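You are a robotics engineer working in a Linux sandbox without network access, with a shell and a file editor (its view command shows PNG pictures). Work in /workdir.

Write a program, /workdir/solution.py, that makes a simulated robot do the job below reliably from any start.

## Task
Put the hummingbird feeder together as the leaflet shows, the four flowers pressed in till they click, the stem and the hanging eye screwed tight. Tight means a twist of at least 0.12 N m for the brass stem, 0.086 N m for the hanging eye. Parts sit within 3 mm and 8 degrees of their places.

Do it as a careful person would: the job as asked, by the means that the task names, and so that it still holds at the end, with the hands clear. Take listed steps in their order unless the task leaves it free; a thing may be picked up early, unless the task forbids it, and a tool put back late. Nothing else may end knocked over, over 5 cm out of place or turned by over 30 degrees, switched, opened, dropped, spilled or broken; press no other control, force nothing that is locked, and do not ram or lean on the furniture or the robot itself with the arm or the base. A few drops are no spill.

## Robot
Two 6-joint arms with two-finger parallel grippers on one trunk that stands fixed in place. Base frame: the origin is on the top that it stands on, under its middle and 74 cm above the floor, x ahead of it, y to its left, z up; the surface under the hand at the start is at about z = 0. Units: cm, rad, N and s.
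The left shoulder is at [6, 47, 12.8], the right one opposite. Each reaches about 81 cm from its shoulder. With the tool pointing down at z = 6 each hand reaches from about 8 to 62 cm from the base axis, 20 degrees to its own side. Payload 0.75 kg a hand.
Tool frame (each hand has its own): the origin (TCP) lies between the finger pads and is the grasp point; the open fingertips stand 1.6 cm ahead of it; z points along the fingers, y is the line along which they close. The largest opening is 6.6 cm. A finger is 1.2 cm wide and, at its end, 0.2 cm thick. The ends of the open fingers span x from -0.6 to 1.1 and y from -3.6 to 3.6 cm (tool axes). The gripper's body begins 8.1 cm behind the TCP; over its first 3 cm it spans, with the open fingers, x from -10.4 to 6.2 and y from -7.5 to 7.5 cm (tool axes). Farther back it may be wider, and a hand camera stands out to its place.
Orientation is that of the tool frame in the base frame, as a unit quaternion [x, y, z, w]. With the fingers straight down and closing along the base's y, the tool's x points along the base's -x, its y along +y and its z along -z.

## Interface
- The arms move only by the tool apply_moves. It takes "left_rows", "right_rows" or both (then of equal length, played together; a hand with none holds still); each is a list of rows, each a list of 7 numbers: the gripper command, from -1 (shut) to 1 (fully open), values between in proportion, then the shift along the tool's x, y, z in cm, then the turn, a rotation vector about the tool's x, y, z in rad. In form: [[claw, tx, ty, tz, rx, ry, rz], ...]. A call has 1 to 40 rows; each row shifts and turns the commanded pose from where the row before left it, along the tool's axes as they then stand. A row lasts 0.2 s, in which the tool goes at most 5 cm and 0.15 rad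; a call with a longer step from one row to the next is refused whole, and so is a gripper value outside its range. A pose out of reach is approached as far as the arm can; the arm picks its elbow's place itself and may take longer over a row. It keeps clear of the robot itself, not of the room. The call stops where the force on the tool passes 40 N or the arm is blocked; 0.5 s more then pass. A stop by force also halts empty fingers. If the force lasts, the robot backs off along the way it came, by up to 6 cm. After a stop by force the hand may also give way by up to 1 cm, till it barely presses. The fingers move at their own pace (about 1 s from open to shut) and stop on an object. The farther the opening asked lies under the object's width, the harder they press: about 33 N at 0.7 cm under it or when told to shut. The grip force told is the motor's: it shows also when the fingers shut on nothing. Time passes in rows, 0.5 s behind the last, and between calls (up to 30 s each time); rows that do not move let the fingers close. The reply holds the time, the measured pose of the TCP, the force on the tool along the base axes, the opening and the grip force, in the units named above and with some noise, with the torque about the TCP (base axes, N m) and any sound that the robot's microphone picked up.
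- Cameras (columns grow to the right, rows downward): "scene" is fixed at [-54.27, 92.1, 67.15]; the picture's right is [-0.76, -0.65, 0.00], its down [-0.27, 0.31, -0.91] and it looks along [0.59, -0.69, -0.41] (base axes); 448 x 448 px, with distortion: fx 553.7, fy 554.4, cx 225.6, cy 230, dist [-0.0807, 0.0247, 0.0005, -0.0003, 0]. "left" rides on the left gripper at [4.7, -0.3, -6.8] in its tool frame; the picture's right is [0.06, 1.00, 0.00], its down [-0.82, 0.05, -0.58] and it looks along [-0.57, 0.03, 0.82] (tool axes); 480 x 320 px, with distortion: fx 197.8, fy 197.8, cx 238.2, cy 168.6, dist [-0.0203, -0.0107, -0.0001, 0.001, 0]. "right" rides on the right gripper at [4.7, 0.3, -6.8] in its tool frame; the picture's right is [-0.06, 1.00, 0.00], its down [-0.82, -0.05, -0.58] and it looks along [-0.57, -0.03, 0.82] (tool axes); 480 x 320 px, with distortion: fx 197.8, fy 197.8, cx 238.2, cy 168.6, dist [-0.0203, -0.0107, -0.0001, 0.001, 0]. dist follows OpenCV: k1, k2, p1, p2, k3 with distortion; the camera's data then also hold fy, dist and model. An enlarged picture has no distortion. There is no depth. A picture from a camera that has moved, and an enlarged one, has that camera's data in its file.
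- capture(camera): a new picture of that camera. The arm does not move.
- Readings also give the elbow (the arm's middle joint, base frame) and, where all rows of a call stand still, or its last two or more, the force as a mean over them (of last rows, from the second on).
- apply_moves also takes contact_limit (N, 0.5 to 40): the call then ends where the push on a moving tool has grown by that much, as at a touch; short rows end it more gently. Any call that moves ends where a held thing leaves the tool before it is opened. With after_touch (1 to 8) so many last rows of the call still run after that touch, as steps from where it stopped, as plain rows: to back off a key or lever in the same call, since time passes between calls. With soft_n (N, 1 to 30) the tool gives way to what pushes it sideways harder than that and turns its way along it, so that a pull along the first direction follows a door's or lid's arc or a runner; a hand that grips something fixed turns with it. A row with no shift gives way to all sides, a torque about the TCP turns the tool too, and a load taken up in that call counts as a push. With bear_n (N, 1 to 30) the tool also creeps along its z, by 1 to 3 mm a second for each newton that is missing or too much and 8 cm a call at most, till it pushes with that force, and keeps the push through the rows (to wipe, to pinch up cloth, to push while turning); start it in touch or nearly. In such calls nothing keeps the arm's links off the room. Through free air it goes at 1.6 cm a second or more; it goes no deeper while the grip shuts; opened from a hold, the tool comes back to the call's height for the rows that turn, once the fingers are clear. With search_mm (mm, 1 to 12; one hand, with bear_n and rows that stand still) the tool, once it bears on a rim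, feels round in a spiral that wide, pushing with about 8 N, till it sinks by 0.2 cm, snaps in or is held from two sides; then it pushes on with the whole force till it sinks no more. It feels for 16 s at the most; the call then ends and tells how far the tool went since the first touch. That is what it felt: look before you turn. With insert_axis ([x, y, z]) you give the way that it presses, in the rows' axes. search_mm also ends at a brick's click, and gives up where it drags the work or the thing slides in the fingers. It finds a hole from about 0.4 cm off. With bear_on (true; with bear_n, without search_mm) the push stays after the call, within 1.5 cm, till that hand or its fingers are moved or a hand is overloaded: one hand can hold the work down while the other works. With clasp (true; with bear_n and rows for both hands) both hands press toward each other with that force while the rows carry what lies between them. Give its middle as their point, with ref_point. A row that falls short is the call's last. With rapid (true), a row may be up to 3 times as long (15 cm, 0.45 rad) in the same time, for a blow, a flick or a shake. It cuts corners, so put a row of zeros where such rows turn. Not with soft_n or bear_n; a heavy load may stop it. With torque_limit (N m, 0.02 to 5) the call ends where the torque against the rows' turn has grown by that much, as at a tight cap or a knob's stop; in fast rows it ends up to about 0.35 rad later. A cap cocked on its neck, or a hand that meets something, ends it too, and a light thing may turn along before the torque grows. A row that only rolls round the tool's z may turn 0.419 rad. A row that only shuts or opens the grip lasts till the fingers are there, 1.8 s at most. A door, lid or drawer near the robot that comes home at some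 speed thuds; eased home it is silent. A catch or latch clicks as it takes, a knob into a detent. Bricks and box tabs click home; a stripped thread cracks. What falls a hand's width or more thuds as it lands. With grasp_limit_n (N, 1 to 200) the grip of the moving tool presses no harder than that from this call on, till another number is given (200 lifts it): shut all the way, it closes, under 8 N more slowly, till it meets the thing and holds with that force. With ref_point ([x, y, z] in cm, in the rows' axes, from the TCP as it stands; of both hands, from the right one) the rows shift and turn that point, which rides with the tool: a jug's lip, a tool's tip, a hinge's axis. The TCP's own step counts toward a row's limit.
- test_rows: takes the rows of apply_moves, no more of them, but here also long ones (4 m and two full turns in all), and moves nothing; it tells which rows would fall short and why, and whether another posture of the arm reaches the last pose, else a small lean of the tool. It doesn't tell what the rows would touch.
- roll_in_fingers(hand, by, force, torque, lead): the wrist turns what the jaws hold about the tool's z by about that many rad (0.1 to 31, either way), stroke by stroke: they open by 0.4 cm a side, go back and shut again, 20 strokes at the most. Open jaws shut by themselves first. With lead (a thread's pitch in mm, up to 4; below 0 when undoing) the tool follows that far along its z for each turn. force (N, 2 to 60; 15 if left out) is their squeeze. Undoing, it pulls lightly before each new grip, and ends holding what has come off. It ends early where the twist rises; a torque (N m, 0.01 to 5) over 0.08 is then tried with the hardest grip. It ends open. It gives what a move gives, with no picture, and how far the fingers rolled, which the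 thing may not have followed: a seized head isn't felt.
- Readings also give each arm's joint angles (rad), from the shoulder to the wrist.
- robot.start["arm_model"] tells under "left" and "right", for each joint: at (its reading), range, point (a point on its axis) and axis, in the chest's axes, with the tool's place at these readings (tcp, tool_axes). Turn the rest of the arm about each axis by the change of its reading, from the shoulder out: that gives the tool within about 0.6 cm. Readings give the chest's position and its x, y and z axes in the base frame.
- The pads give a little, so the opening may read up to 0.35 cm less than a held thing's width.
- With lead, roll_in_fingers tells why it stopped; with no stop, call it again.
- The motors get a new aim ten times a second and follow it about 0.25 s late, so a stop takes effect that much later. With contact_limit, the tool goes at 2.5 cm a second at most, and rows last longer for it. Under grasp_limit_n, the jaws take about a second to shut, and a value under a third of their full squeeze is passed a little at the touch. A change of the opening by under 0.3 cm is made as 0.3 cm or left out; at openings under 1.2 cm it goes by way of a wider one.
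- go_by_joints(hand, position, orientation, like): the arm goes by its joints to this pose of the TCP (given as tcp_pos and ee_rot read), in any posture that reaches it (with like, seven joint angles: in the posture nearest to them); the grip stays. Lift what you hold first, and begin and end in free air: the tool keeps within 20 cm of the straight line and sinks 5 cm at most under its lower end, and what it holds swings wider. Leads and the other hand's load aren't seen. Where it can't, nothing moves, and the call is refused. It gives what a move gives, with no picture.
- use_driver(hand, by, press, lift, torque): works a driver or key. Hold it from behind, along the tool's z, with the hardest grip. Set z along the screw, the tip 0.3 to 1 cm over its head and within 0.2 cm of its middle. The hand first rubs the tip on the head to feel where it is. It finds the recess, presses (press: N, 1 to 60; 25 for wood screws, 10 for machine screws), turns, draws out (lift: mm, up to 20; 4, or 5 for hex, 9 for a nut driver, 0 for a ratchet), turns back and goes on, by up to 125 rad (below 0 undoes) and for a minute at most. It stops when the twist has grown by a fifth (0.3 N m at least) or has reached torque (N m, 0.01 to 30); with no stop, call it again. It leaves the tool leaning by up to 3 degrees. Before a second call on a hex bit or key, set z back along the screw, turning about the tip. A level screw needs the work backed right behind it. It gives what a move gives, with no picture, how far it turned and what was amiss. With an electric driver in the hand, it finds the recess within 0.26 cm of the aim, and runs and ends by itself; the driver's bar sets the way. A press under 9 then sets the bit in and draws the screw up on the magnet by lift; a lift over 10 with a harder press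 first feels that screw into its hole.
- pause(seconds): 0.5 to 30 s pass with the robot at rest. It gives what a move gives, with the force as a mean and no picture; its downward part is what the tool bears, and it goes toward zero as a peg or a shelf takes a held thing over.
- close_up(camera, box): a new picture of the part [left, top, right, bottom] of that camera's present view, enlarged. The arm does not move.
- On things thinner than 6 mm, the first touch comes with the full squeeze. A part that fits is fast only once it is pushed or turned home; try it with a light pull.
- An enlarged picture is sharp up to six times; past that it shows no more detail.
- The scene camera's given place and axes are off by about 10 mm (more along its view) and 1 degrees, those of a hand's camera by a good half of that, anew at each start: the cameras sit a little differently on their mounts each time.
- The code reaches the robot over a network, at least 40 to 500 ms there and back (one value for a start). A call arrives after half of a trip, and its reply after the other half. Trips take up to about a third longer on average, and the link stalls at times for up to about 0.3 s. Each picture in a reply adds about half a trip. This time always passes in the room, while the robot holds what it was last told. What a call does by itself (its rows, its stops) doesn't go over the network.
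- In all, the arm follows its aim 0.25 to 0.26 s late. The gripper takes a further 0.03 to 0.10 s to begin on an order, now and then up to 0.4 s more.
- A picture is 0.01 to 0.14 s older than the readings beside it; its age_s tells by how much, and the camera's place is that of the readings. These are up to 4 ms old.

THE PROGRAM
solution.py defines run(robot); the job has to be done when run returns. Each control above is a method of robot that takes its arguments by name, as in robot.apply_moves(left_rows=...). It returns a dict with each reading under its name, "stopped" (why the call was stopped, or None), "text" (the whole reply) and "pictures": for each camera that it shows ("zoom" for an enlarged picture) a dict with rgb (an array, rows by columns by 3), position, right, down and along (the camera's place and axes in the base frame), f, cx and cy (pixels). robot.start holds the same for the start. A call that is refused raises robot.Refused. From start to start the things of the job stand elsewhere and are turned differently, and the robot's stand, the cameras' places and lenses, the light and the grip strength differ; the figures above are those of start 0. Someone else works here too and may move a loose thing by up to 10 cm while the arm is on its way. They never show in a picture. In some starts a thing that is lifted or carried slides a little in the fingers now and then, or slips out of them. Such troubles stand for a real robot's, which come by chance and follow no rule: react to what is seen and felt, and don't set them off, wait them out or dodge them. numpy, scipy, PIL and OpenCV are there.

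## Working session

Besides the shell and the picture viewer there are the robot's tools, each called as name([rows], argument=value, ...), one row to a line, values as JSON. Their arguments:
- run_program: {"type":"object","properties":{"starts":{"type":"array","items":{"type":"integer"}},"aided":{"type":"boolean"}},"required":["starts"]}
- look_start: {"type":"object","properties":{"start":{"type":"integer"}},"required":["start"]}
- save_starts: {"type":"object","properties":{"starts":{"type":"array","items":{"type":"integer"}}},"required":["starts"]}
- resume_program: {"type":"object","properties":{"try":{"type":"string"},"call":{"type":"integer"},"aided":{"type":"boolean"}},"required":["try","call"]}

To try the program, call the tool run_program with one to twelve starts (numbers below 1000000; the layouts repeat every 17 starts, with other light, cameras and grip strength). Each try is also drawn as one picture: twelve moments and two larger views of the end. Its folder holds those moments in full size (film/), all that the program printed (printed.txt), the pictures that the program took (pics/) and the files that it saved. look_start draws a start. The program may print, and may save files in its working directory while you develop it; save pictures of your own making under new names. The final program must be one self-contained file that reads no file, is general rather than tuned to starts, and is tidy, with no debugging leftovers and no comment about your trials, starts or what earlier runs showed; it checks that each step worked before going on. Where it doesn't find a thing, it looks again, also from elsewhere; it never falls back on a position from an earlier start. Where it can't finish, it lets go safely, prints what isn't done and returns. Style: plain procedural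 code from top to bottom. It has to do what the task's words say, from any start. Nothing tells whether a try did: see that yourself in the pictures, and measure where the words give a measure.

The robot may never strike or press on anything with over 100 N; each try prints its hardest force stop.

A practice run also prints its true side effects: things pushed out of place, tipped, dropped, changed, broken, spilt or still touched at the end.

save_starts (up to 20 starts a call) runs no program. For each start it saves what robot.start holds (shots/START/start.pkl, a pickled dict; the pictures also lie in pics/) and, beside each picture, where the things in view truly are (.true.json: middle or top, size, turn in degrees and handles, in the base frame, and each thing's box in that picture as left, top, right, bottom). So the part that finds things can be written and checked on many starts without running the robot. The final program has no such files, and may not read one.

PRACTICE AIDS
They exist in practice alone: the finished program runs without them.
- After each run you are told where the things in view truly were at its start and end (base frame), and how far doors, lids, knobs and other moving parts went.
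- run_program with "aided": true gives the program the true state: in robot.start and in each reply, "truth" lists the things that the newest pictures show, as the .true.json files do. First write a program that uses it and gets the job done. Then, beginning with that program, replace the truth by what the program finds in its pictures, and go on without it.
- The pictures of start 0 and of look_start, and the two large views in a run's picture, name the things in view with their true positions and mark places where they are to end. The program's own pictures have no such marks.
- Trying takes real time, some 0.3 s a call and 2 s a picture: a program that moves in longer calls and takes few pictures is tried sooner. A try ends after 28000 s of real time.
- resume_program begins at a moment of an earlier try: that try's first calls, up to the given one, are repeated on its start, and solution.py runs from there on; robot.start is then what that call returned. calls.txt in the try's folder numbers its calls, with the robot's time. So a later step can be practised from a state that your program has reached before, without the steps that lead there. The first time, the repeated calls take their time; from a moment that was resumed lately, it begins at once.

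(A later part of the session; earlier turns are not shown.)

```bash
cd /workdir && cat src/j_assembly*
```

```text
# ---------------------------------------------------------------- putting the feeder together

SEAT = {"dish": 0.0, "cover": 2.1, "flower": 2.35, "stem": 4.8, "moat": 13.3, "eye": 15.3}  # height of each part's foot
# Heights of a part's foot: where it meets its seat if it is out of line, where it has gone in, and where it is taken to.
ENTRY = {"cover": (3.8, 2.8, 2.45), "flower": (3.2, 3.0, 2.86), "stem": (5.9, 5.45, 4.4), "moat": (16.2, 15.4, 15.05),
         "eye": (16.2, 14.9, 14.9)}
MISSES = [(0, 0), (0, 0), (0.15, 0), (-0.15, 0), (0, 0.15), (0, -0.15)]
PITCH = 0.1
# The wrist's stroke, the twist that ends it, the turns from entry to seat, and how far up the part
# the fingertips are for screwing and how far apart.
Screw = namedtuple("Screw", "stroke twist turns tips width")
SCREWS = {"stem": Screw(4.6, 0.065, 6, 5.4, 1.3), "eye": Screw(np.pi, 0.1, 7, 1.9, 0.45)}
FOOT_GRIP, FOOT_FLATS = (SEAT["stem"] + 0.3) * UP, 2.55  # where the stem's foot is gripped, and its width
SIDE_TILT = 0.6  # at which the gripper's body passes the stem's top
TIGHT, TIGHTEST, FOOT_TIGHT = 0.17, 0.22, 0.35  # N m as the wrist reads them; its own friction adds about 0.03


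def fitted(kind=None):
    return [part for part in state["parts"] if "seat" in part and kind in (None, part["kind"])]


def note_feeder(pose):
    state["feeder"] = pose[0] * [1, 1, 0], about(2, bearing(pose[1][:, 0]))
    state["site"] = state["feeder"][0]
    for part in fitted():
        part["pose"] = compose(state["feeder"], part["seat"])


def note_fitted(part, spot):
    """From now on the part goes with the feeder, its foot on this spot of it."""
    part["seat"] = spot, about(2, bearing(part["pose"][1][:, 0]) - bearing(state["feeder"][1][:, 0]))
    note_feeder(state["feeder"])


def feeder_shape():
    return shape(*[(kind, round(part["seat"][0][2], 1)) for kind in ("cover", "dish", "stem", "moat") for part in fitted(kind)])


def cover_turn(pose, view):
    """The feeder's pose, turned about its axis till the cover's spokes and ports suit the picture."""
    marks = dict(feeder_shape(), edges=cover_marks() + SEAT["cover"] * np.eye(9)[2])
    found = search(marks, [(pose[0], pose[1] @ about(2, angle)) for angle in np.arange(-26, 27) * 0.03], view, 0)
    return max(found, key=lambda each: each[0] - 0.1 * np.sum(turn_between(pose[1], each[1][1]) ** 2))[1]


def sight_feeder(views, within=1.5):
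    """Where these pictures show the feeder, as far as it is built."""
    held = [part_points(part) for part in state["parts"] if "held" in part]
    whole, give, heights = hiding(views[-1], held), ([1, 1, 0.3], [0.015, 0.015, 0.1]), np.outer(range(-2, 3), UP)
    leans = turn([np.zeros(3), *circle(0.03, 0, 6)[:6 * len(fitted("stem"))]])
    poses = [(state["feeder"][0] + 0.3 * by, lean @ state["feeder"][1]) for by in heights for lean in leans]
    pose = locate(feeder_shape(), poses, [whole], within, *give)[0]
    if fitted("cover"):
        pose = cover_turn(pose, whole)
    flowers = [placed(skin("flower"), compose(pose, part["seat"])) for part in fitted("flower")]
    views = [hiding(view, held + flowers) for view in views[::-1]]
    pose, share = locate(feeder_shape(), [shifted(pose, 0.15 * by) for by in heights], views, 0.6, *give)
    if share < 0.3:
        raise Trouble("the feeder is not where it was")
    note_feeder(pose)
    for moat in fitted("moat"):
        if moat.get("fast"):  # it shows best where the stem's top is
            seat = compose(pose, moat["seat"])
            pose = shifted(pose, fit(single("moat"), seat, views, [0.3, 0.3, 0.1], 0.02)[0][0] - seat[0])
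    return pose


def watch(hand):
    """Set a hand so that its camera sees the feeder from the side."""
    yaws, heights = (each.ravel() for each in np.meshgrid(YAWS, [9, 13, 17]))
    pos = state["site"] - 20 * heading(yaws) + np.outer(heights, UP)
    set_claw(hand, FULL_OPENING)
    travel(hand, cheapest(hand, pos, tilted(yaws, 0.35), FULL_OPENING, 0.1 * heights - np.cos(yaws + SIDE[hand] * np.pi / 2)))


def sight_across(view, part):
    """Where the other hand's camera sees a held part."""
    pose, axes = compose(tool_pose(part["hand"]), part["held"]), camera(view)[1]
    poses = [shifted(pose, depth * axes[:, 2]) for depth in np.arange(-3, 4) * 0.35]
    pose, share = locate(single(part["kind"]), poses, [view], 1.5, 0.7, 0.05, axes)
    if share < 0.3:
        raise Trouble("the other hand's camera does not see the %s" % part["kind"])
    return pose


def aim(hand, part, entry, viewer):
    """The tool pose that sets the held part on a spot of the feeder, in line with it; both are taken from one picture."""
    if viewer == hand:
        views = look(hand, np.vstack([surroundings(part, 0.3), placed(circle(1, 0) + entry, state["feeder"])]))
        seen = sight_held(views[0], part)
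    else:
        sight_held(capture(hand), part)
        views = look(viewer, np.vstack([surroundings(part, 0.3), part_points(fitted("dish")[0])]))
        seen = sight_across(views[0], part)
    check_grip(part)
    feeder, tool, foot = sight_feeder(views), tool_pose(hand), part["held"][0]
    rot = turn(np.cross(tool[1] @ part["held"][1][:, 2], feeder[1][:, 2] if viewer == hand else UP)) @ tool[1]
    return placed(foot, tool) + placed(entry, feeder) - seen[0] - rot @ foot, rot


def hold_feeder(hand):
    """Press on the cover with shut fingers, between two flowers and leaning away from the stem. The hand comes in from the side."""
    gap, turned = (each.ravel() for each in np.meshgrid(np.pi / 4 + np.arange(4) * np.pi / 2, np.arange(-4, 5) * 0.15))
    spots = placed(5.6 * heading(gap) + (SEAT["cover"] + 1.05) * UP, state["feeder"])
    yaws, point = gap + bearing(state["feeder"][1][:, 0]) + turned, TIP - [0.55, 0, 0]
    rot, own_side = tilted(yaws, -0.66), np.cos(yaws - bearing(state["shoulder"][hand] - state["site"]))
    pos = spots - rot @ point + 0.6 * UP
    extra = 2 * turned ** 2 - 3 * own_side + 0.3 * effort(hand, pos + 3 * UP + 6 * heading(yaws), rot, 0, obstacles(hand))
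    pos, rot = cheapest(hand, pos, rot, 0, extra)
    set_claw(hand, 0)
    travel(hand, (pos + 3 * UP - 6 * heading(bearing(rot[:, 2])), rot))
    go(hand, (pos + 3 * UP, rot))
    if land(hand, (pos - 0.6 * UP, rot), point, 1.5, 15, 0.25, 1.5):
        raise Trouble("the %s hand does not meet the cover" % hand)


def enter(hand, part, spot, yaws, viewer):
    """Bring the held part down till it has gone into its seat, above a spot of the feeder."""
    kind, (top, inside, bottom) = part["kind"], ENTRY[part["kind"]]
    entry, rot = spot + top * UP, tilted(yaws, skew_of(part))
    pos = placed(entry, state["feeder"]) - rot @ part["held"][0]
    aside = (RADIUS[kind] + 0.3 + 3.3 * max(-skew_of(part), 0)) * (viewer == hand) * heading(yaws)
    aside += (2.0 if viewer == hand else 3.6) * UP
    cost = effort(hand, pos, rot, GRIPS[kind].wide, obstacles(hand, fitted("stem")[0] if kind in ("moat", "eye") else None))
    cost += np.minimum(strain(hand, joints_for(hand, pos + aside, rot)), 20)
    if not np.isfinite(cost.min()):
        raise Trouble("the %s hand finds no room to fit the %s" % (hand, kind))
    pos, rot, aside = (each[cost.argmin()] for each in (pos, rot, aside))
    travel(hand, lifted(hand, (pos + aside, rot), 1))
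    if kind in SCREWS:
        sight_feeder([capture(hand)])
        hold_feeder(OTHER[hand])
    for miss in MISSES:
        go(hand, (pos + aside, rot))
        pos, rot = aim(hand, part, entry, viewer)
        goal, foot = (pos + about(2, bearing(rot[:, 0]))[:, :2] @ miss, rot), part["held"][0]
        touches = not land(hand, goal, foot, 2.6 if kind == "cover" else 1.2, 10, 0.25, top - bottom)
        height = top + placed(foot, tool_pose(hand))[2] - placed(foot, goal)[2]
        if (touches and (height < inside or in_line(part, height))) if kind in SCREWS else height < inside:
            return
        go(hand, raised(hand, goal, aside[2]))
    raise Trouble("the %s does not go into its seat" % kind)


def on_thread(kind, turns):
    """Where a screwed part's foot is on the feeder after so many turns."""
    return UP * (SEAT[kind] + PITCH * max(SCREWS[kind].turns - turns, 0))


def in_line(part, felt):
    """Whether the held stem or eye, whose foot is felt to rest at this height, stands at the start of its thread."""
    height = on_thread(part["kind"], 0)[2]
    if felt > height + 0.7:
        return False
    views = look(part["hand"], surroundings(part, 1.5))
    seen = sight_held(views[0], part)
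    foot, lens = placed(np.array([seen[0], camera(views[0])[0]]), inverse(sight_feeder(views)))
    return np.linalg.norm((lens + (foot - lens) * (height - lens[2]) / (foot[2] - lens[2]))[:2]) < 0.3


def choose_site():
    """The spot for the feeder that both arms reach best, with as few small parts in the way as may be."""
    dish = loose("dish")[0]
    spots = np.vstack([np.pad(PLAN[::2, ::2].reshape(-1, 2), ((0, 0), (0, 1))), dish["pose"][0] * [1, 1, 0]])
    cost = sum(0.12 * np.maximum(reach_of(hand, spots) - 48, 0) ** 2 for hand in HANDS)
    cost[-1] -= 2
    for mask, room in ((state["fixtures"] > 0, 12.8), (on_block(PLAN), 7.8), (~state["table"], 10)):
        lack = room - distance_transform_edt(~mask, sampling=PLAN_CELL)[plan_cells(spots)]
        cost += 50 * np.maximum(lack, 0) + 0.4 * np.maximum(lack + 2.5, 0)
    for peg in placed(PEGS, state["block"]):
        cost += 50 * np.maximum(12 - np.linalg.norm((spots - peg)[:, :2], axis=1), 0)
    for part in state["parts"]:
        distance = np.linalg.norm((spots - centre(part))[:, :2], axis=1)
        if part["kind"] == "cover":
            cost += 50 * np.maximum(RADIUS["cover"] + RADIUS["dish"] + 1 - distance, 0)
        elif part is not dish:
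            cost += distance < in_the_way(part)
    return spots[cost.argmin()]


def in_the_way(part):
    """How near to the feeder's middle a loose part is under the cover or too close to it for the fingers."""
    return RADIUS["cover"] + RADIUS[part["kind"]] + 1


def must_move(part):
    """Whether a loose part lies where the feeder is to stand, or will have no room to be gripped when its turn comes."""
    away = (centre(part) - state["site"]) * [1, 1, 0]
    planned = [{"kind": kind, "pose": (state["site"] + 0.7 * unit(away) + SEAT[kind] * UP, np.eye(3))}
               for kind in ("cover", "stem", "moat") if SEAT[kind] < SEAT[part["kind"]]]
    return np.linalg.norm(away) < in_the_way(part) or not np.isfinite(grip_cost(part, planned))


def set_dish():
    if not loose("dish"):
        raise Trouble("no dish is to be seen")
    dish = loose("dish")[0]
    state["site"] = site = choose_site()
    small = loose("flower") + loose("moat") + loose("eye") + [stem for stem in loose("stem") if tipped(stem["pose"]) > 0.5]
    blocking = list(filter(must_move, small))
    while blocking:
        part = min(blocking, key=grip_cost)
        put_aside(take(part)[0], part)
        blocking = [other for other in blocking if other is not part]
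    if np.linalg.norm((centre(dish) - site)[:2]) > 0.5:
        put_down(take(dish)[0], dish, site[None])
    state["feeder"] = dish["pose"]
    note_fitted(dish, np.zeros(3))
    dish["fast"] = True


def fit_cover():
    hand, cover = fetch("cover")
    watch(OTHER[hand])
    spoke = tilted(YAWS, skew_of(cover)) @ cover["held"][1] @ heading(np.pi / 4)
    enter(hand, cover, np.zeros(3), YAWS[np.cos(4 * (bearing(spoke) - 1.1)) > 0.4], OTHER[hand])
    foot = cover["held"][0]
    sink(hand, foot, placed(foot, tool_pose(hand))[2] - 1.2, 10, 0.2)
    let_go(hand, cover)
    state["feeder"] = state["feeder"][0], cover["pose"][1]
    note_fitted(cover, SEAT["cover"] * UP)
    sight_feeder([capture(hand)])
    cover["fast"] = True


def clicked():
    return any("snap" in line or "click" in line for line in state["heard"])


def set_flower():
    """Stand a flower in the free port that is nearest to the hand's shoulder. It is let go with its peg
    half way in, so that it cannot click while it is gripped."""
    hand, flower = fetch("flower")
    taken = [part["seat"][0] for part in fitted("flower")]
    free = [port * [1, 1, 0] for port in PORTS if all(np.linalg.norm((port - spot)[:2]) > 1 for spot in taken)]
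    port = min(free, key=lambda port: reach_of(hand, placed(port, state["feeder"])))
    state["heard"].clear()
    enter(hand, flower, port, YAWS, hand)
    let_go(hand, flower)
    note_fitted(flower, port + SEAT["flower"] * UP)
    flower["fast"] = clicked()


def press_flower(flower):
    """Press a flower that stands in its port till it clicks, with the tips of the shut fingers."""
    hand = min(HANDS, key=lambda hand: np.linalg.norm(tool_pose(hand)[0] - flower["pose"][0]))
    yaws, tilts = (each.ravel() for each in np.meshgrid(YAWS, [-0.15, 0, 0.15, 0.3]))
    rot, boss = tilted(yaws, tilts), 2.1 * UP
    extra = 60 * tilts ** 2 + 0.5 * np.linalg.norm(turn_between(tool_pose(hand)[1], rot), axis=1)
    pos, rot = cheapest(hand, placed(boss, flower["pose"]) - rot @ TIP, rot, 0, extra, flower)
    set_claw(hand, GRIPS["flower"].wide)
    travel(hand, (pos + 2.5 * UP, rot))
    views = look(hand, surroundings(flower, 0.5))
    sight_feeder(views)
    goal = placed(boss, sight_standing(views, flower)) - rot @ TIP, rot
    set_claw(hand, 0)
    state["heard"].clear()
    if land(hand, goal, TIP, 1.2, 10, 0.25, 1.0):
        raise Trouble("the fingers missed the flower")
    for _ in range(12):
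        if not clicked() and push(hand) < 31:
            bear(hand, push(hand) + 5)
    flower["presses"] = flower.get("presses", 0) + 1
    flower["fast"] = clicked() or flower["presses"] > 1
    ease(hand)
    withdraw(hand)


def fit_flower():
    waiting = [flower for flower in fitted("flower") if not flower.get("fast")]
    if waiting:
        press_flower(waiting[0])
    else:
        set_flower()


def wound_back(hand, kind):
    """The yaw from which a whole stroke can be made."""
    return bearing(state["site"] - state["shoulder"][hand]) + SCREWS[kind].stroke / 2


def screwing_grip(hand, part, pose):
    """The tool pose that grips a part on its thread, wound back; the eye is taken by the faces of its ring."""
    yaw = wound_back(hand, part["kind"])
    if part["kind"] == "eye":
        yaw += wrapped(2 * (bearing(pose[1][:, 0]) - yaw + 0.4)) / 2 - 0.4
    return placed(SCREWS[part["kind"]].tips * UP, pose) - tilted(yaw, 0.0) @ TIP, tilted(yaw, 0.0)


def regrip(hand, part):
    """Look how a part stands on its thread and take hold of it afresh."""
    for _ in range(3):
        go(hand, raised(hand, screwing_grip(hand, part, part["pose"]), 0.8))
        seen = sight_standing(look(hand, surroundings(part, 0.5)), part)
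        goal = screwing_grip(hand, part, seen)
        state["feeder"] = shifted(state["feeder"], seen[0] - part["pose"][0])
        part["pose"] = seen
        note_fitted(part, part["seat"][0])
        settle(hand, goal, TIP, 0.1)
        sink(hand, TIP, placed(TIP, goal)[2], 11, 0.25)
        set_claw(hand, 0, grasp_limit_n=200)
        if 0.07 < opening(hand) < SCREWS[part["kind"]].width + 0.8:
            return
        set_claw(hand, GRIPS[part["kind"]].wide)
    raise Trouble("the fingers miss the %s" % part["kind"])


def screw_down(hand, part):
    """Turn the part that the hand grips on its thread, stroke by stroke, till it stops twice at its seat."""
    kind, screw, stops = part["kind"], SCREWS[part["kind"]], 0
    for _ in range(24):
        press(hand, 7)
        before = joints(hand)[5]
        stopped = roll(hand, min(screw.stroke, 2.8 - before), PAD, 0.14, torque_limit=screw.twist)
        angle = joints(hand)[5] - before
        press(OTHER[hand], 15)
        part["turns"] = part.get("turns", 0) + angle / (2 * np.pi)
        left = screw.turns - part["turns"]
        part["seat"] = on_thread(kind, part["turns"]), part["seat"][1] @ about(2, -angle)
        note_feeder(state["feeder"])
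        ease(hand)
        set_claw(hand, GRIPS[kind].wide)
        stops = stops + 1 if stopped else 0
        if (stops > 1 and angle < 1.2 and left < 4) or left < -3:
            return
        roll(hand, -angle, PAD)
        regrip(hand, part)
    raise Trouble("the %s does not come to its seat" % kind)


def twist(hand):
    """The torque in N m with which the wrist rolls."""
    return -read_pose(hand)[1][:, 2] @ state["reading"][hand + "_moment"]


def swing_round(hand, point, yaws):
    """Grip the stem's foot with a point of the fingers and go through these yaws. True if the stem is tight:
    the wrist feels it, or the foot's corners pry the jaws open."""
    rots = tilted(yaws, SIDE_TILT)
    go(hand, (placed(FOOT_GRIP, state["feeder"]) - rots[0] @ (point + 3 * UP), rots[0]))
    press(OTHER[hand], 22)
    spots = placed(FOOT_GRIP, sight_feeder([capture(hand)])) - rots @ point
    land(hand, (spots[0], rots[0]), point, 1.2, 11, 0.3)
    set_claw(hand, 0, grasp_limit_n=200)
    twists, least, tight = [0], opening(hand), False
    for q in (joints_for(hand, spots, rots) + aimed_joints(hand) - joints(hand))[1:]:
        if not tight and abs(opening(hand) - FOOT_FLATS) < 0.3:
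            drive(hand, [q])
            twists, least = [twists[-1], twist(hand)], min(least, opening(hand))
            tight = np.mean(twists) > FOOT_TIGHT or (abs(least - FOOT_FLATS) < 0.05 and opening(hand) > least + 0.06)
    set_claw(hand, 4.6)
    pos, rot = tool_pose(hand)
    go(hand, (pos - 3 * rot[:, 2], rot))
    return tight


def tighten_stem(hand, stem):
    """The shaft is too thin for the full twist, so take the eight-sided foot from the side and swing round it."""
    point, yaws = TIP + [0.55, 0, 0], bearing(state["site"] - state["shoulder"][hand]) + np.arange(0.8, -1.5, -0.08)
    set_claw(hand, 4.6)
    go(hand, lifted(hand, tool_pose(hand), 7))
    rots = tilted(yaws, SIDE_TILT)
    spots = placed(FOOT_GRIP, sight_feeder([capture(hand)])) - rots @ point
    cost = np.convolve(effort(hand, spots, rots, 4.6, obstacles(hand, stem)), np.ones(12) / 12, "valid")
    first = np.argmin(cost + 0.1 * abs(np.arange(len(cost)) - 10))
    if not np.isfinite(cost[first]):
        raise Trouble("the %s hand finds no room at the stem's foot" % hand)
    travel(hand, (spots[first] - 10 * rots[first][:, 2], rots[first]))
    tight = any(swing_round(hand, point, yaws[first:first + 12]) for _ in range(3))
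    pos, rot = tool_pose(hand)
    go(hand, (pos - 7 * rot[:, 2], rot))
    if not tight:
        raise Trouble("the stem does not get tight")


def tighten_eye(hand, eye):
    """Twist the eye in small steps till the wrist feels it tight; that twist goes through the stem's thread as well."""
    press(OTHER[hand], 22)
    regrip(hand, eye)
    press(hand, 9)
    twists = [0]
    while len(twists) < 40 and sum(twists[-4:]) < 4 * TIGHTEST:
        roll(hand, 0.049, PAD)
        twists.append(twist(hand))
    ease(hand)
    set_claw(hand, GRIPS["eye"].wide)
    withdraw(hand)
    if np.convolve(twists, np.ones(4)).max() < 4 * TIGHT:
        raise Trouble("the eye does not get tight")


def fit_screw(kind):
    """Set the stem or the eye on its thread and screw it tight, with the other hand holding the feeder down."""
    if fitted(kind):
        part = fitted(kind)[0]
        hand = part["hand"]
        set_claw(hand, GRIPS[kind].wide)
        travel(hand, lifted(hand, screwing_grip(hand, part, part["pose"]), LENGTH[kind] - SCREWS[kind].tips + 1))
        sight_feeder([capture(hand)])
        hold_feeder(OTHER[hand])
        regrip(hand, part)
    else:
        hand, part = fetch(kind)
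        enter(hand, part, np.zeros(3), np.array([wound_back(hand, kind)]), hand)
        part["pose"] = compose(tool_pose(hand), part.pop("held"))
        note_fitted(part, on_thread(kind, 0))
    screw_down(hand, part)
    if kind == "stem":
        tighten_stem(hand, part)
    else:
        tighten_eye(hand, part)
    part["fast"] = True
    free_hands()


def fit_moat():
    if not fitted("moat"):
        hand, moat = fetch("moat")
        enter(hand, moat, np.zeros(3), YAWS, hand)
        go(hand, shifted(tool_pose(hand), -1.0 * UP))
        sink(hand, moat["held"][0], SEAT["moat"] - 1, 9, 0.25)
        let_go(hand, moat)
        note_fitted(moat, SEAT["moat"] * UP)
        views = look(hand, surroundings(moat, 1.0))
        feeder = sight_feeder(views)
        if np.linalg.norm(placed(sight_standing(views, moat)[0], inverse(feeder)) - SEAT["moat"] * UP) > 0.7:
            raise Trouble("the moat does not sit on the stem's shoulder")
    fitted("moat")[0]["fast"] = True
```

```bash
cd /workdir && cat src/i_handling* src/z_run*
```

```text
# ---------------------------------------------------------------- picking up and putting down

# Where a part is gripped along its axis, how deep between the fingers, its width there, the opening to come with
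# and that for tight spots, the greatest squeeze, and by how much the fingers may be out of line with its axis.
Grip = namedtuple("Grip", "along depth width wide narrow squeeze skew")
GRIPS = {"dish": Grip(3.6, 1.2, 1.75, 4.4, 3.0, 200, 0.46), "cover": Grip(2.2, 0.8, 3.4, 5.6, 4.6, 200, 0.31),
         "flower": Grip(1.8, 0.5, 2.7, 4.8, 3.8, 200, 0.48), "stem": Grip(6.6, 1.2, 1.3, 4.0, 2.4, 200, 0.08),
         "moat": Grip(1.6, 0.9, 5.33, 6.6, 6.2, 15, 0.31), "eye": Grip(0.9, 0.55, 1.8, 4.0, 2.8, 200, 0.08)}
TILTS = np.array([-0.66, -0.55, -0.45, -0.3, -0.15, 0, 0.15, 0.3, 0.45, 0.6, 0.75, 0.87])
YAWS = np.arange(24) * np.pi / 12
TIP, PAD = np.array([0.3, 0, 1.55]), np.array([0.3, 0, 0])
RIGHTS_ITSELF = 0.36  # a part let go at less than this tilt comes to stand
WORK_REACH = 54.0


def grip_poses(kind, pose, yaw, tilt):
    """Tool poses that grip a part, with the fingertips clear of what it lies on."""
    rot = tilted(yaw, tilt)
    along = 4.5 if kind == "stem" and tipped(pose) > 0.5 else GRIPS[kind].along
    tip = placed(along * UP, pose) + GRIPS[kind].depth * rot[..., 2]
    tip[..., 2] = np.maximum(tip[..., 2], placed(skin(kind), pose)[:, 2].min() + 0.3 + 0.55 * abs(np.sin(tilt)))
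    return tip - rot @ TIP, rot


def best_grip(kind, pose, around, hovering=None):
    """The grip that holds a part ready for its seat, or else one to set it down in a better way."""
    axis = pose[1][:, 2]
    if 0.25 < tipped(pose) < 2.9:
        yaws = bearing(axis) + np.array([0, np.pi])
    else:
        yaws = bearing(pose[1][:, 0]) + np.pi / 8 * np.array([-1, 1, 7, 9]) if kind == "eye" else YAWS
    yaws, tilts = (each.ravel() for each in np.meshgrid(yaws, TILTS))
    skew = wrapped(np.arctan2(heading(yaws) @ axis, axis[2]) + tilts)
    righting = np.clip(skew, TILTS[0], TILTS[-1])
    left = abs(skew - righting)
    gains = left < (1.75 if tipped(pose) > 1.9 else RIGHTS_ITSELF)
    pos, rot = grip_poses(kind, pose, yaws, tilts)
    grips = []
    for hand in HANDS:
        ready = (abs(skew) <= GRIPS[kind].skew) & (reach_of(hand, state["site"]) < WORK_REACH)
        extra = np.where(ready, 8 * skew ** 2, np.where(gains, 8 + 4 * left, 18) + tilts ** 2)
        extra += 0.3 * np.sin(yaws - bearing(pose[0] - state["shoulder"][hand])) ** 2
        if hand == hovering:
            extra += 0.7 * np.linalg.norm(turn_between(tool_pose(hand)[1], rot), axis=1) - 1.5
        for width, risk in ((GRIPS[kind].wide, 0), (GRIPS[kind].narrow, 2)):
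            cost = effort(hand, pos, rot, width, around) + extra + risk
            best = cost.argmin()
            grips.append({"cost": cost[best], "hand": hand, "yaw": yaws[best], "tilt": tilts[best], "opening": width,
                          "ready": ready[best], "putting tilt": np.where(gains, righting, tilts)[best]})
    return min(grips, key=lambda grip: grip["cost"])


def grip_cost(part, planned=()):
    return best_grip(part["kind"], part["pose"], obstacles(skip=part, planned=planned))["cost"]


def identify(hand, part):
    """Look down at a part and note how it lies."""
    views = look(hand, surroundings(part, 2.0))
    score, pose = recognise(part["kind"], centre(part), views[:1], 2.6)
    if score < LIKELY:
        state["misread"].append(part)
        raise Trouble("the %s is not where it was" % part["kind"])
    part["pose"] = grounded(part["kind"], pose)


def least_share(kind):
    """The share of a part's edges that a picture must show; those of the clear dish are faint."""
    return 0.15 if kind == "dish" else 0.3


def sight_standing(views, part):
    """Where these pictures show a part that is not held and whose pose is nearly known."""
    poses = spun(part["pose"], part["kind"]) if tipped(part["pose"]) < 0.25 else [part["pose"]]
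    pose, share = locate(single(part["kind"]), poses, views[:1], 0.8, [0.5, 0.5, 0.2], [0.03, 0.03, 0.1])
    if share < least_share(part["kind"]):
        raise Trouble("the %s is not where it was" % part["kind"])
    return pose


def surprise(part, pose):
    """How unlikely it is that a held part has come to this pose: it may slide down or swing, but hardly stray sideways."""
    tool = tool_pose(part["hand"])
    before, pads = compose(tool, part["held"]), placed(TIP, tool)
    moved = placed(placed(pads, inverse(before)), pose) - pads
    swing, spin = np.linalg.norm(pose[1] - before[1], axis=0)[[2, 0]]
    return np.minimum([2 * moved[2] ** 2, 3 * moved[:2] @ moved[:2], 3 * swing ** 2, spin ** 2], [0.08, 0.3, 0.08, 0.1]).sum()


def sight_held(view, part, also=()):
    """Note how a part sits in the fingers, where it may have slid or, but for the eye, swung; returns its pose."""
    kind, tool = part["kind"], tool_pose(part["hand"])
    model, before, give = single(kind), compose(tool, part["held"]), 0.015 if kind == "eye" else 0.05
    poses = [shifted(before, -slide * UP) for slide in np.arange(-0.8, 4.5 if kind == "stem" else 1.6, 0.2)] + list(also)
    if kind != "eye":
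        swings = [(TIP - rot @ TIP, rot) for rot in about(1, np.arange(-8, 9) * 0.04)]
        poses += [compose(tool, compose(swing, part["held"])) for swing in swings] + spun(before, kind)
    found = sorted(search(model, poses, view, 0.6, tool[1][:, 2]), key=lambda each: surprise(part, each[1]) - each[0])
    fits = [fit(model, pose, [view], [0.3, 0.15, 0.2], [give, give, 0.15], tool[1]) for _, pose in found[:6]]
    pose, share = max(fits, key=lambda each: each[1] + search(model, [each[0]], view, 0)[0][0] - 2 * surprise(part, each[0]))
    if share < least_share(kind):
        raise Trouble("the %s is not to be seen in the fingers" % kind)
    part["held"] = compose(inverse(tool), pose)
    return pose


def check_grip(part):
    if abs(opening(part["hand"]) - GRIPS[part["kind"]].width) > 0.6:
        raise Trouble("the fingers do not hold the %s as they should" % part["kind"])


def look_from_above(hand, part, grip_pose):
    park(OTHER[hand])
    set_claw(hand, GRIPS[part["kind"]].wide)
    travel(hand, lifted(hand, grip_pose, part_points(part)[:, 2].max() + 3.5 - placed(TIP, grip_pose)[2]))
    identify(hand, part)


def best_push(part, hands):
    """The hand, and its poses at both ends, for the push that best brings a part into the open."""
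    around, points, options = obstacles(skip=part), part_points(part)[::5], []
    middle = np.append(placed(GRIPS[part["kind"]].along * UP, part["pose"])[:2], points[:, 2].min() + 0.6)
    turned, tilts = (each.ravel() for each in np.meshgrid(np.arange(4) * np.pi / 2, [-0.4, 0, 0.3, 0.6]))
    extra = 0.5 * np.cos(turned) ** 2 + 2 * tilts ** 2 + 6 * np.maximum(-tilts * np.cos(turned), 0)
    for yaw in YAWS:
        way, rots = heading(yaw), tilted(yaw + turned, tilts)
        room = [min(gaps(around, points + by * way).min(), 2.5) for by in (2, 3, 4)]
        tips = np.linspace(middle + (((points - middle) @ way).min() - 1.2) * way, middle + 3 * way, 4)
        for hand in hands:
            cost = sum(effort(hand, tip - rots @ TIP, rots, 0, around) for tip in tips) / 4 + extra - sum(room)
            rot = rots[cost.argmin()]
            options.append((cost.min(), hand, (tips[0] - rot @ TIP, rot), (tips[-1] - rot @ TIP, rot)))
    cost, *best = min(options, key=lambda option: option[0])
    if not np.isfinite(cost):
        raise Trouble("no hand can get at the %s" % part["kind"])
    return best


def nudge(part):
    """Push a part that is too hemmed in for a grip into the open, with shut fingers."""
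    hand, start, _ = best_push(part, HANDS)
    look_from_above(hand, part, (centre(part) - start[1] @ TIP, start[1]))
    if np.isfinite(grip_cost(part)):
        return
    _, start, end = best_push(part, [hand])
    set_claw(hand, 0)
    travel(hand, lifted(hand, start, 3))
    land(hand, start, TIP, 2.0, step=0.3)
    go(hand, end, 0.5)
    withdraw(hand)
    part["pose"] = shifted(part["pose"], 4 * unit(end[0] - start[0]))


def hover(part):
    """Bring a hand above a part, set for the best grip on it as the close view shows it; returns that grip."""
    kind, hand, looked_from = part["kind"], None, None
    for _ in range(7):
        grip = best_grip(kind, part["pose"], obstacles(skip=part), hand)
        goal = grip_poses(kind, part["pose"], grip["yaw"], grip["tilt"])
        if not np.isfinite(grip["cost"]):
            nudge(part)
            hand = None
        elif grip["hand"] == hand and np.linalg.norm(placed(-5 * UP, goal) - placed(-5 * UP, looked_from)) < 2 \
                and np.linalg.norm(turn_between(goal[1], looked_from[1])) < 0.4:
            return grip
        else:
            hand, looked_from = grip["hand"], goal
            look_from_above(hand, part, goal)
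    raise Trouble("the pictures disagree on how the %s lies" % kind)


def grasp(part, grip):
    """Close the hovering hand on a part."""
    kind, hand = part["kind"], grip["hand"]
    go(hand, raised(hand, grip_poses(kind, part["pose"], grip["yaw"], grip["tilt"]), 2.5))
    seen = sight_standing(look(hand, surroundings(part, 0.5)), part)
    goal = grip_poses(kind, seen, grip["yaw"], grip["tilt"])
    if grip["opening"] != GRIPS[kind].wide:
        set_claw(hand, grip["opening"])
    settle(hand, goal, TIP, 0.1)
    if not sink(hand, TIP, placed(TIP, goal)[2], 11, 0.5) and placed(TIP, tool_pose(hand))[2] > placed(TIP, goal)[2] + 0.5:
        raise Trouble("the fingers came down on something beside the %s" % kind)
    ease(hand)
    set_claw(hand, 0, grasp_limit_n=GRIPS[kind].squeeze)
    part.update({"hand": hand, "putting tilt": grip["putting tilt"]})
    check_grip(part)
    held = compose(inverse(tool_pose(hand)), seen)
    part["held"] = shifted(held, [0, -placed(GRIPS[kind].along * UP, held)[1], 0])


def lift(part):
    """Lift a gripped part and look at it; False if it has slipped or slid far, and is then set straight back."""
    hand, held, stood = part["hand"], part["held"], part["pose"]
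    start, slide = tool_pose(hand), 0.0
    try:
        go(hand, raised(hand, start, 2.5))
        both = np.vstack([surroundings(part, 0.5), placed(skin(part["kind"]), stood)])
        seen = sight_held(look(hand, both)[0], part, [compose(start, held)])
        slide = compose(tool_pose(hand), held)[0][2] - seen[0][2]
        check_grip(part)
        if slide < GRIPS[part["kind"]].depth + 0.2:
            return True
        print("The %s has slipped by %.1f cm." % (part["kind"], slide))
    except Trouble as trouble:
        print("While lifting:", trouble)
    if opening(hand) > 0.3:
        sink(hand, TIP, placed(TIP, start)[2] + max(slide - 0.3, 0), 9, 0.3)
    let_go(hand, part)
    part["pose"] = stood
    return False


def take(part):
    """Pick up a part; returns the hand and whether it holds the part ready for its seat."""
    for _ in range(4):
        grip = hover(part)
        grasp(part, grip)
        if lift(part):
            return grip["hand"], grip["ready"] and abs(skew_of(part)) < GRIPS[part["kind"]].skew + 0.1
    raise Trouble("the %s keeps slipping from the fingers" % part["kind"])


def skew_of(part):
    """The tilt of the tool at which the held part is upright."""
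    axis = part["held"][1][:, 2]
    return np.arctan2(-axis[0], -axis[2])


def let_go(hand, part):
    """Open the fingers and draw them back from a part that has been set down."""
    ease(hand)
    part["pose"] = compose(tool_pose(hand), part.pop("held"))
    set_claw(hand, GRIPS[part["kind"]].wide)
    withdraw(hand)


def withdraw(hand):
    pos, rot = tool_pose(hand)
    go(hand, lifted(hand, (pos - 4 * abs(rot[2, 0]) * rot[:, 2], rot), 4))


def lying_after(kind, pose):
    """How a part comes to rest when it is let go in this pose."""
    tilts = [tilt for tilt in REST_TILTS[kind] if 0 < tilt < 3]
    tilt = np.pi if tipped(pose) > 2.5 else tilts[0] if tilts and tipped(pose) > RIGHTS_ITSELF else 0
    rot = about(2, bearing(pose[1][:, 2]) + np.pi / 2) @ about(0, tilt) if tilt else about(2, bearing(pose[1][:, 0]))
    return resting(kind, middle_of(single(kind), pose), rot, 0)


def put_down(hand, part, spots):
    """Set the held part down on the best of these spots, turned so that it is easy to take again."""
    kind, (foot, held_rot), around = part["kind"], part["held"], obstacles(hand)
    tilt = skew_of(part) if abs(skew_of(part) - part["putting tilt"]) < 0.35 else part["putting tilt"]
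    options = []
    for rot in tilted(YAWS, np.clip(tilt, TILTS[0], TILTS[-1])):
        pos = spots + resting(kind, np.zeros(3), rot @ held_rot, 0)[0] - rot @ foot
        pos[:, 2] = np.maximum(pos[:, 2], 0.4 - (np.vstack(finger_points(GRIPS[kind].wide)) @ rot[2]).min())
        cost = effort(hand, pos, np.broadcast_to(rot, (len(pos), 3, 3)), GRIPS[kind].wide, around)
        cost += 0.03 * np.linalg.norm(pos - tool_pose(hand)[0], axis=1) + 0.002 * (reach_of(hand, spots) - 38) ** 2
        if reach_of(hand, state["site"]) >= WORK_REACH:
            cost += np.maximum(reach_of(OTHER[hand], spots) - 52, 0)
        options += [(cost[i], (pos[i], rot)) for i in np.argsort(cost)[:4] if np.isfinite(cost[i])]
    if not options:
        raise Trouble("there is no room to set the %s down" % kind)
    if tipped(compose(options[0][1], part["held"])) > RIGHTS_ITSELF:
        options = [(cost + best_grip(kind, lying_after(kind, compose(goal, part["held"])), around)["cost"], goal)
                   for cost, goal in options]
    goal = min(options, key=lambda option: option[0])[1]
    travel(hand, lifted(hand, goal, 4))
    go(hand, raised(hand, goal, 2.0))
    settle(hand, goal, TIP, 0.3)
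    sink(hand, TIP, placed(TIP, goal)[2] - 1.2, 9, 0.3)
    let_go(hand, part)
    part["pose"] = lying_after(kind, part["pose"])


def put_aside(hand, part):
    """Set the held part down on open table, away from where the feeder is built."""
    size = max(RADIUS[part["kind"]], LENGTH[part["kind"]] / 2)
    room = distance_transform_edt((height_map() < 0) & state["table"] & ~on_block(PLAN), sampling=PLAN_CELL)[::10, ::10]
    spots = np.pad(PLAN[::10, ::10], ((0, 0), (0, 0), (0, 1)))
    room = np.minimum(room, np.linalg.norm(spots - state["site"], axis=2) - RADIUS["cover"])
    room[(reach_of(hand, spots) > 56) | (reach_of(hand, spots) < 20) | (spots[..., 0] < 3)] = 0
    put_down(hand, part, spots[room > max(min(room.max() - 2, size + 4), size + 1)])


def loose(kind):
    return [part for part in state["parts"] if part["kind"] == kind and "seat" not in part]


def fetch(kind):
    """Get a part of this kind into a hand, ready for its seat; it is turned over on the table as often as that takes."""
    if not loose(kind):
        raise Trouble("no %s is to be seen" % kind)
    part = min(loose(kind), key=grip_cost)
    for _ in range(6):
        hand, ready = take(part)
        if ready:
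            return hand, part
        put_aside(hand, part)
    raise Trouble("the %s does not come to lie so that it can be fitted" % kind)


# ---------------------------------------------------------------- the job

STEPS = {"dish": set_dish, "cover": fit_cover, "flower": fit_flower, "stem": partial(fit_screw, "stem"), "moat": fit_moat,
         "eye": partial(fit_screw, "eye")}
MOST_SETBACKS = 12


def begin(robot):
    start = robot.start
    state.clear()
    state.update(robot=robot, reading=start, wood={}, tips={}, heard=[], parts=[], misread=[], setbacks=0,
                 errors={hand: np.zeros(12) for hand in HANDS}, claw=dict.fromkeys(HANDS, FULL_OPENING),
                 trail={hand: -JOG / 4 for hand in HANDS})
    state["shoulder"] = {hand: np.add(start["arm_model"][hand]["point"][1], start["chest position"]) for hand in HANDS}
    state["aim"] = {hand: read_pose(hand) for hand in HANDS}


def fly(hand, goal):
    follow(hand, sweep(hand, joints(hand), joints_for(hand, *goal)))


def survey():
    """Pictures of the whole table from both hands; after each setback they are taken from other places."""
    views, shift = [], 1.2 * (heading(0.0) - heading(2.4 * state["setbacks"]))
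    for hand in HANDS:
        fly(hand, park_pose(hand))
    for hand in HANDS:
        for pose in SURVEY:
            fly(hand, shifted(survey_pose(hand, *pose), shift))
            views.append(capture(hand))
        fly(hand, park_pose(hand))
    return views


def highest_first():
    return sorted(HANDS, key=lambda hand: -tool_pose(hand)[0][2])


def free_hands():
    """Set down what the hands hold and take them out of the way."""
    for hand in highest_first():
        part, pos = load_of(hand), tool_pose(hand)[0]
        if part and opening(hand) < 0.3:
            part.pop("held")
        elif not part:
            ease(hand)
            if opening(hand) > 0.07 and state["claw"][hand] == 0:
                set_claw(hand, opening(hand) + 2.5)
        if pos[2] < 22 or np.linalg.norm(pos - tool_pose(OTHER[hand])[0]) < 20:
            withdraw(hand)
    for hand in HANDS:
        if load_of(hand):
            park(OTHER[hand])
            with suppress(Trouble):
                sight_held(capture(hand), load_of(hand))
            put_aside(hand, load_of(hand))
    for hand in highest_first():
        park(hand)
        set_claw(hand, FULL_OPENING)


def still_seated(part, views):
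    views = best_views(views, centre(part), RADIUS[part["kind"]] + 1, 4)
    return locate(single(part["kind"]), spun(part["pose"], part["kind"], 0.2), views, 1.0, 0.4, [0.03, 0.03, 0.2])[1] > 0.35


def look_around():
    """Find the block, the feeder and the parts anew."""
    views = survey()
    plan = plan_view(views)[0]
    state["block"] = find_block(plan)
    covers = likely_spots(plan, "cover")
    if covers and fitted("cover"):
        state["parts"] = fitted()
        note_feeder((covers[0], state["feeder"][1]))
        sight_feeder(best_views(views, covers[0], RADIUS["cover"], 1), 4)
        state["parts"] = [part for part in fitted() if part.get("fast") or still_seated(part, views)]
    else:
        state["parts"] = []
    note_parts(views)


def undone():
    return [kind for kind in STEPS if sum(bool(part.get("fast")) for part in fitted(kind)) < NEEDED[kind]]


def run(robot):
    begin(robot)
    views = survey()
    calibrate(views)
    take_stock(views)
    in_order = True
    while undone() and state["setbacks"] < MOST_SETBACKS:
        try:
            if not in_order:
                free_hands()
                look_around()
            in_order = True
            STEPS[undone()[0]]()
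        except (Trouble, robot.Refused) as trouble:
            print("Setback:", trouble)
            state["setbacks"] += 1
            in_order = False
    try:
        free_hands()
    except (Trouble, robot.Refused) as trouble:
        print("The hands are not clear:", trouble)
    print("Not done: " + ", ".join(undone()) if undone() else "The feeder is put together.")
```

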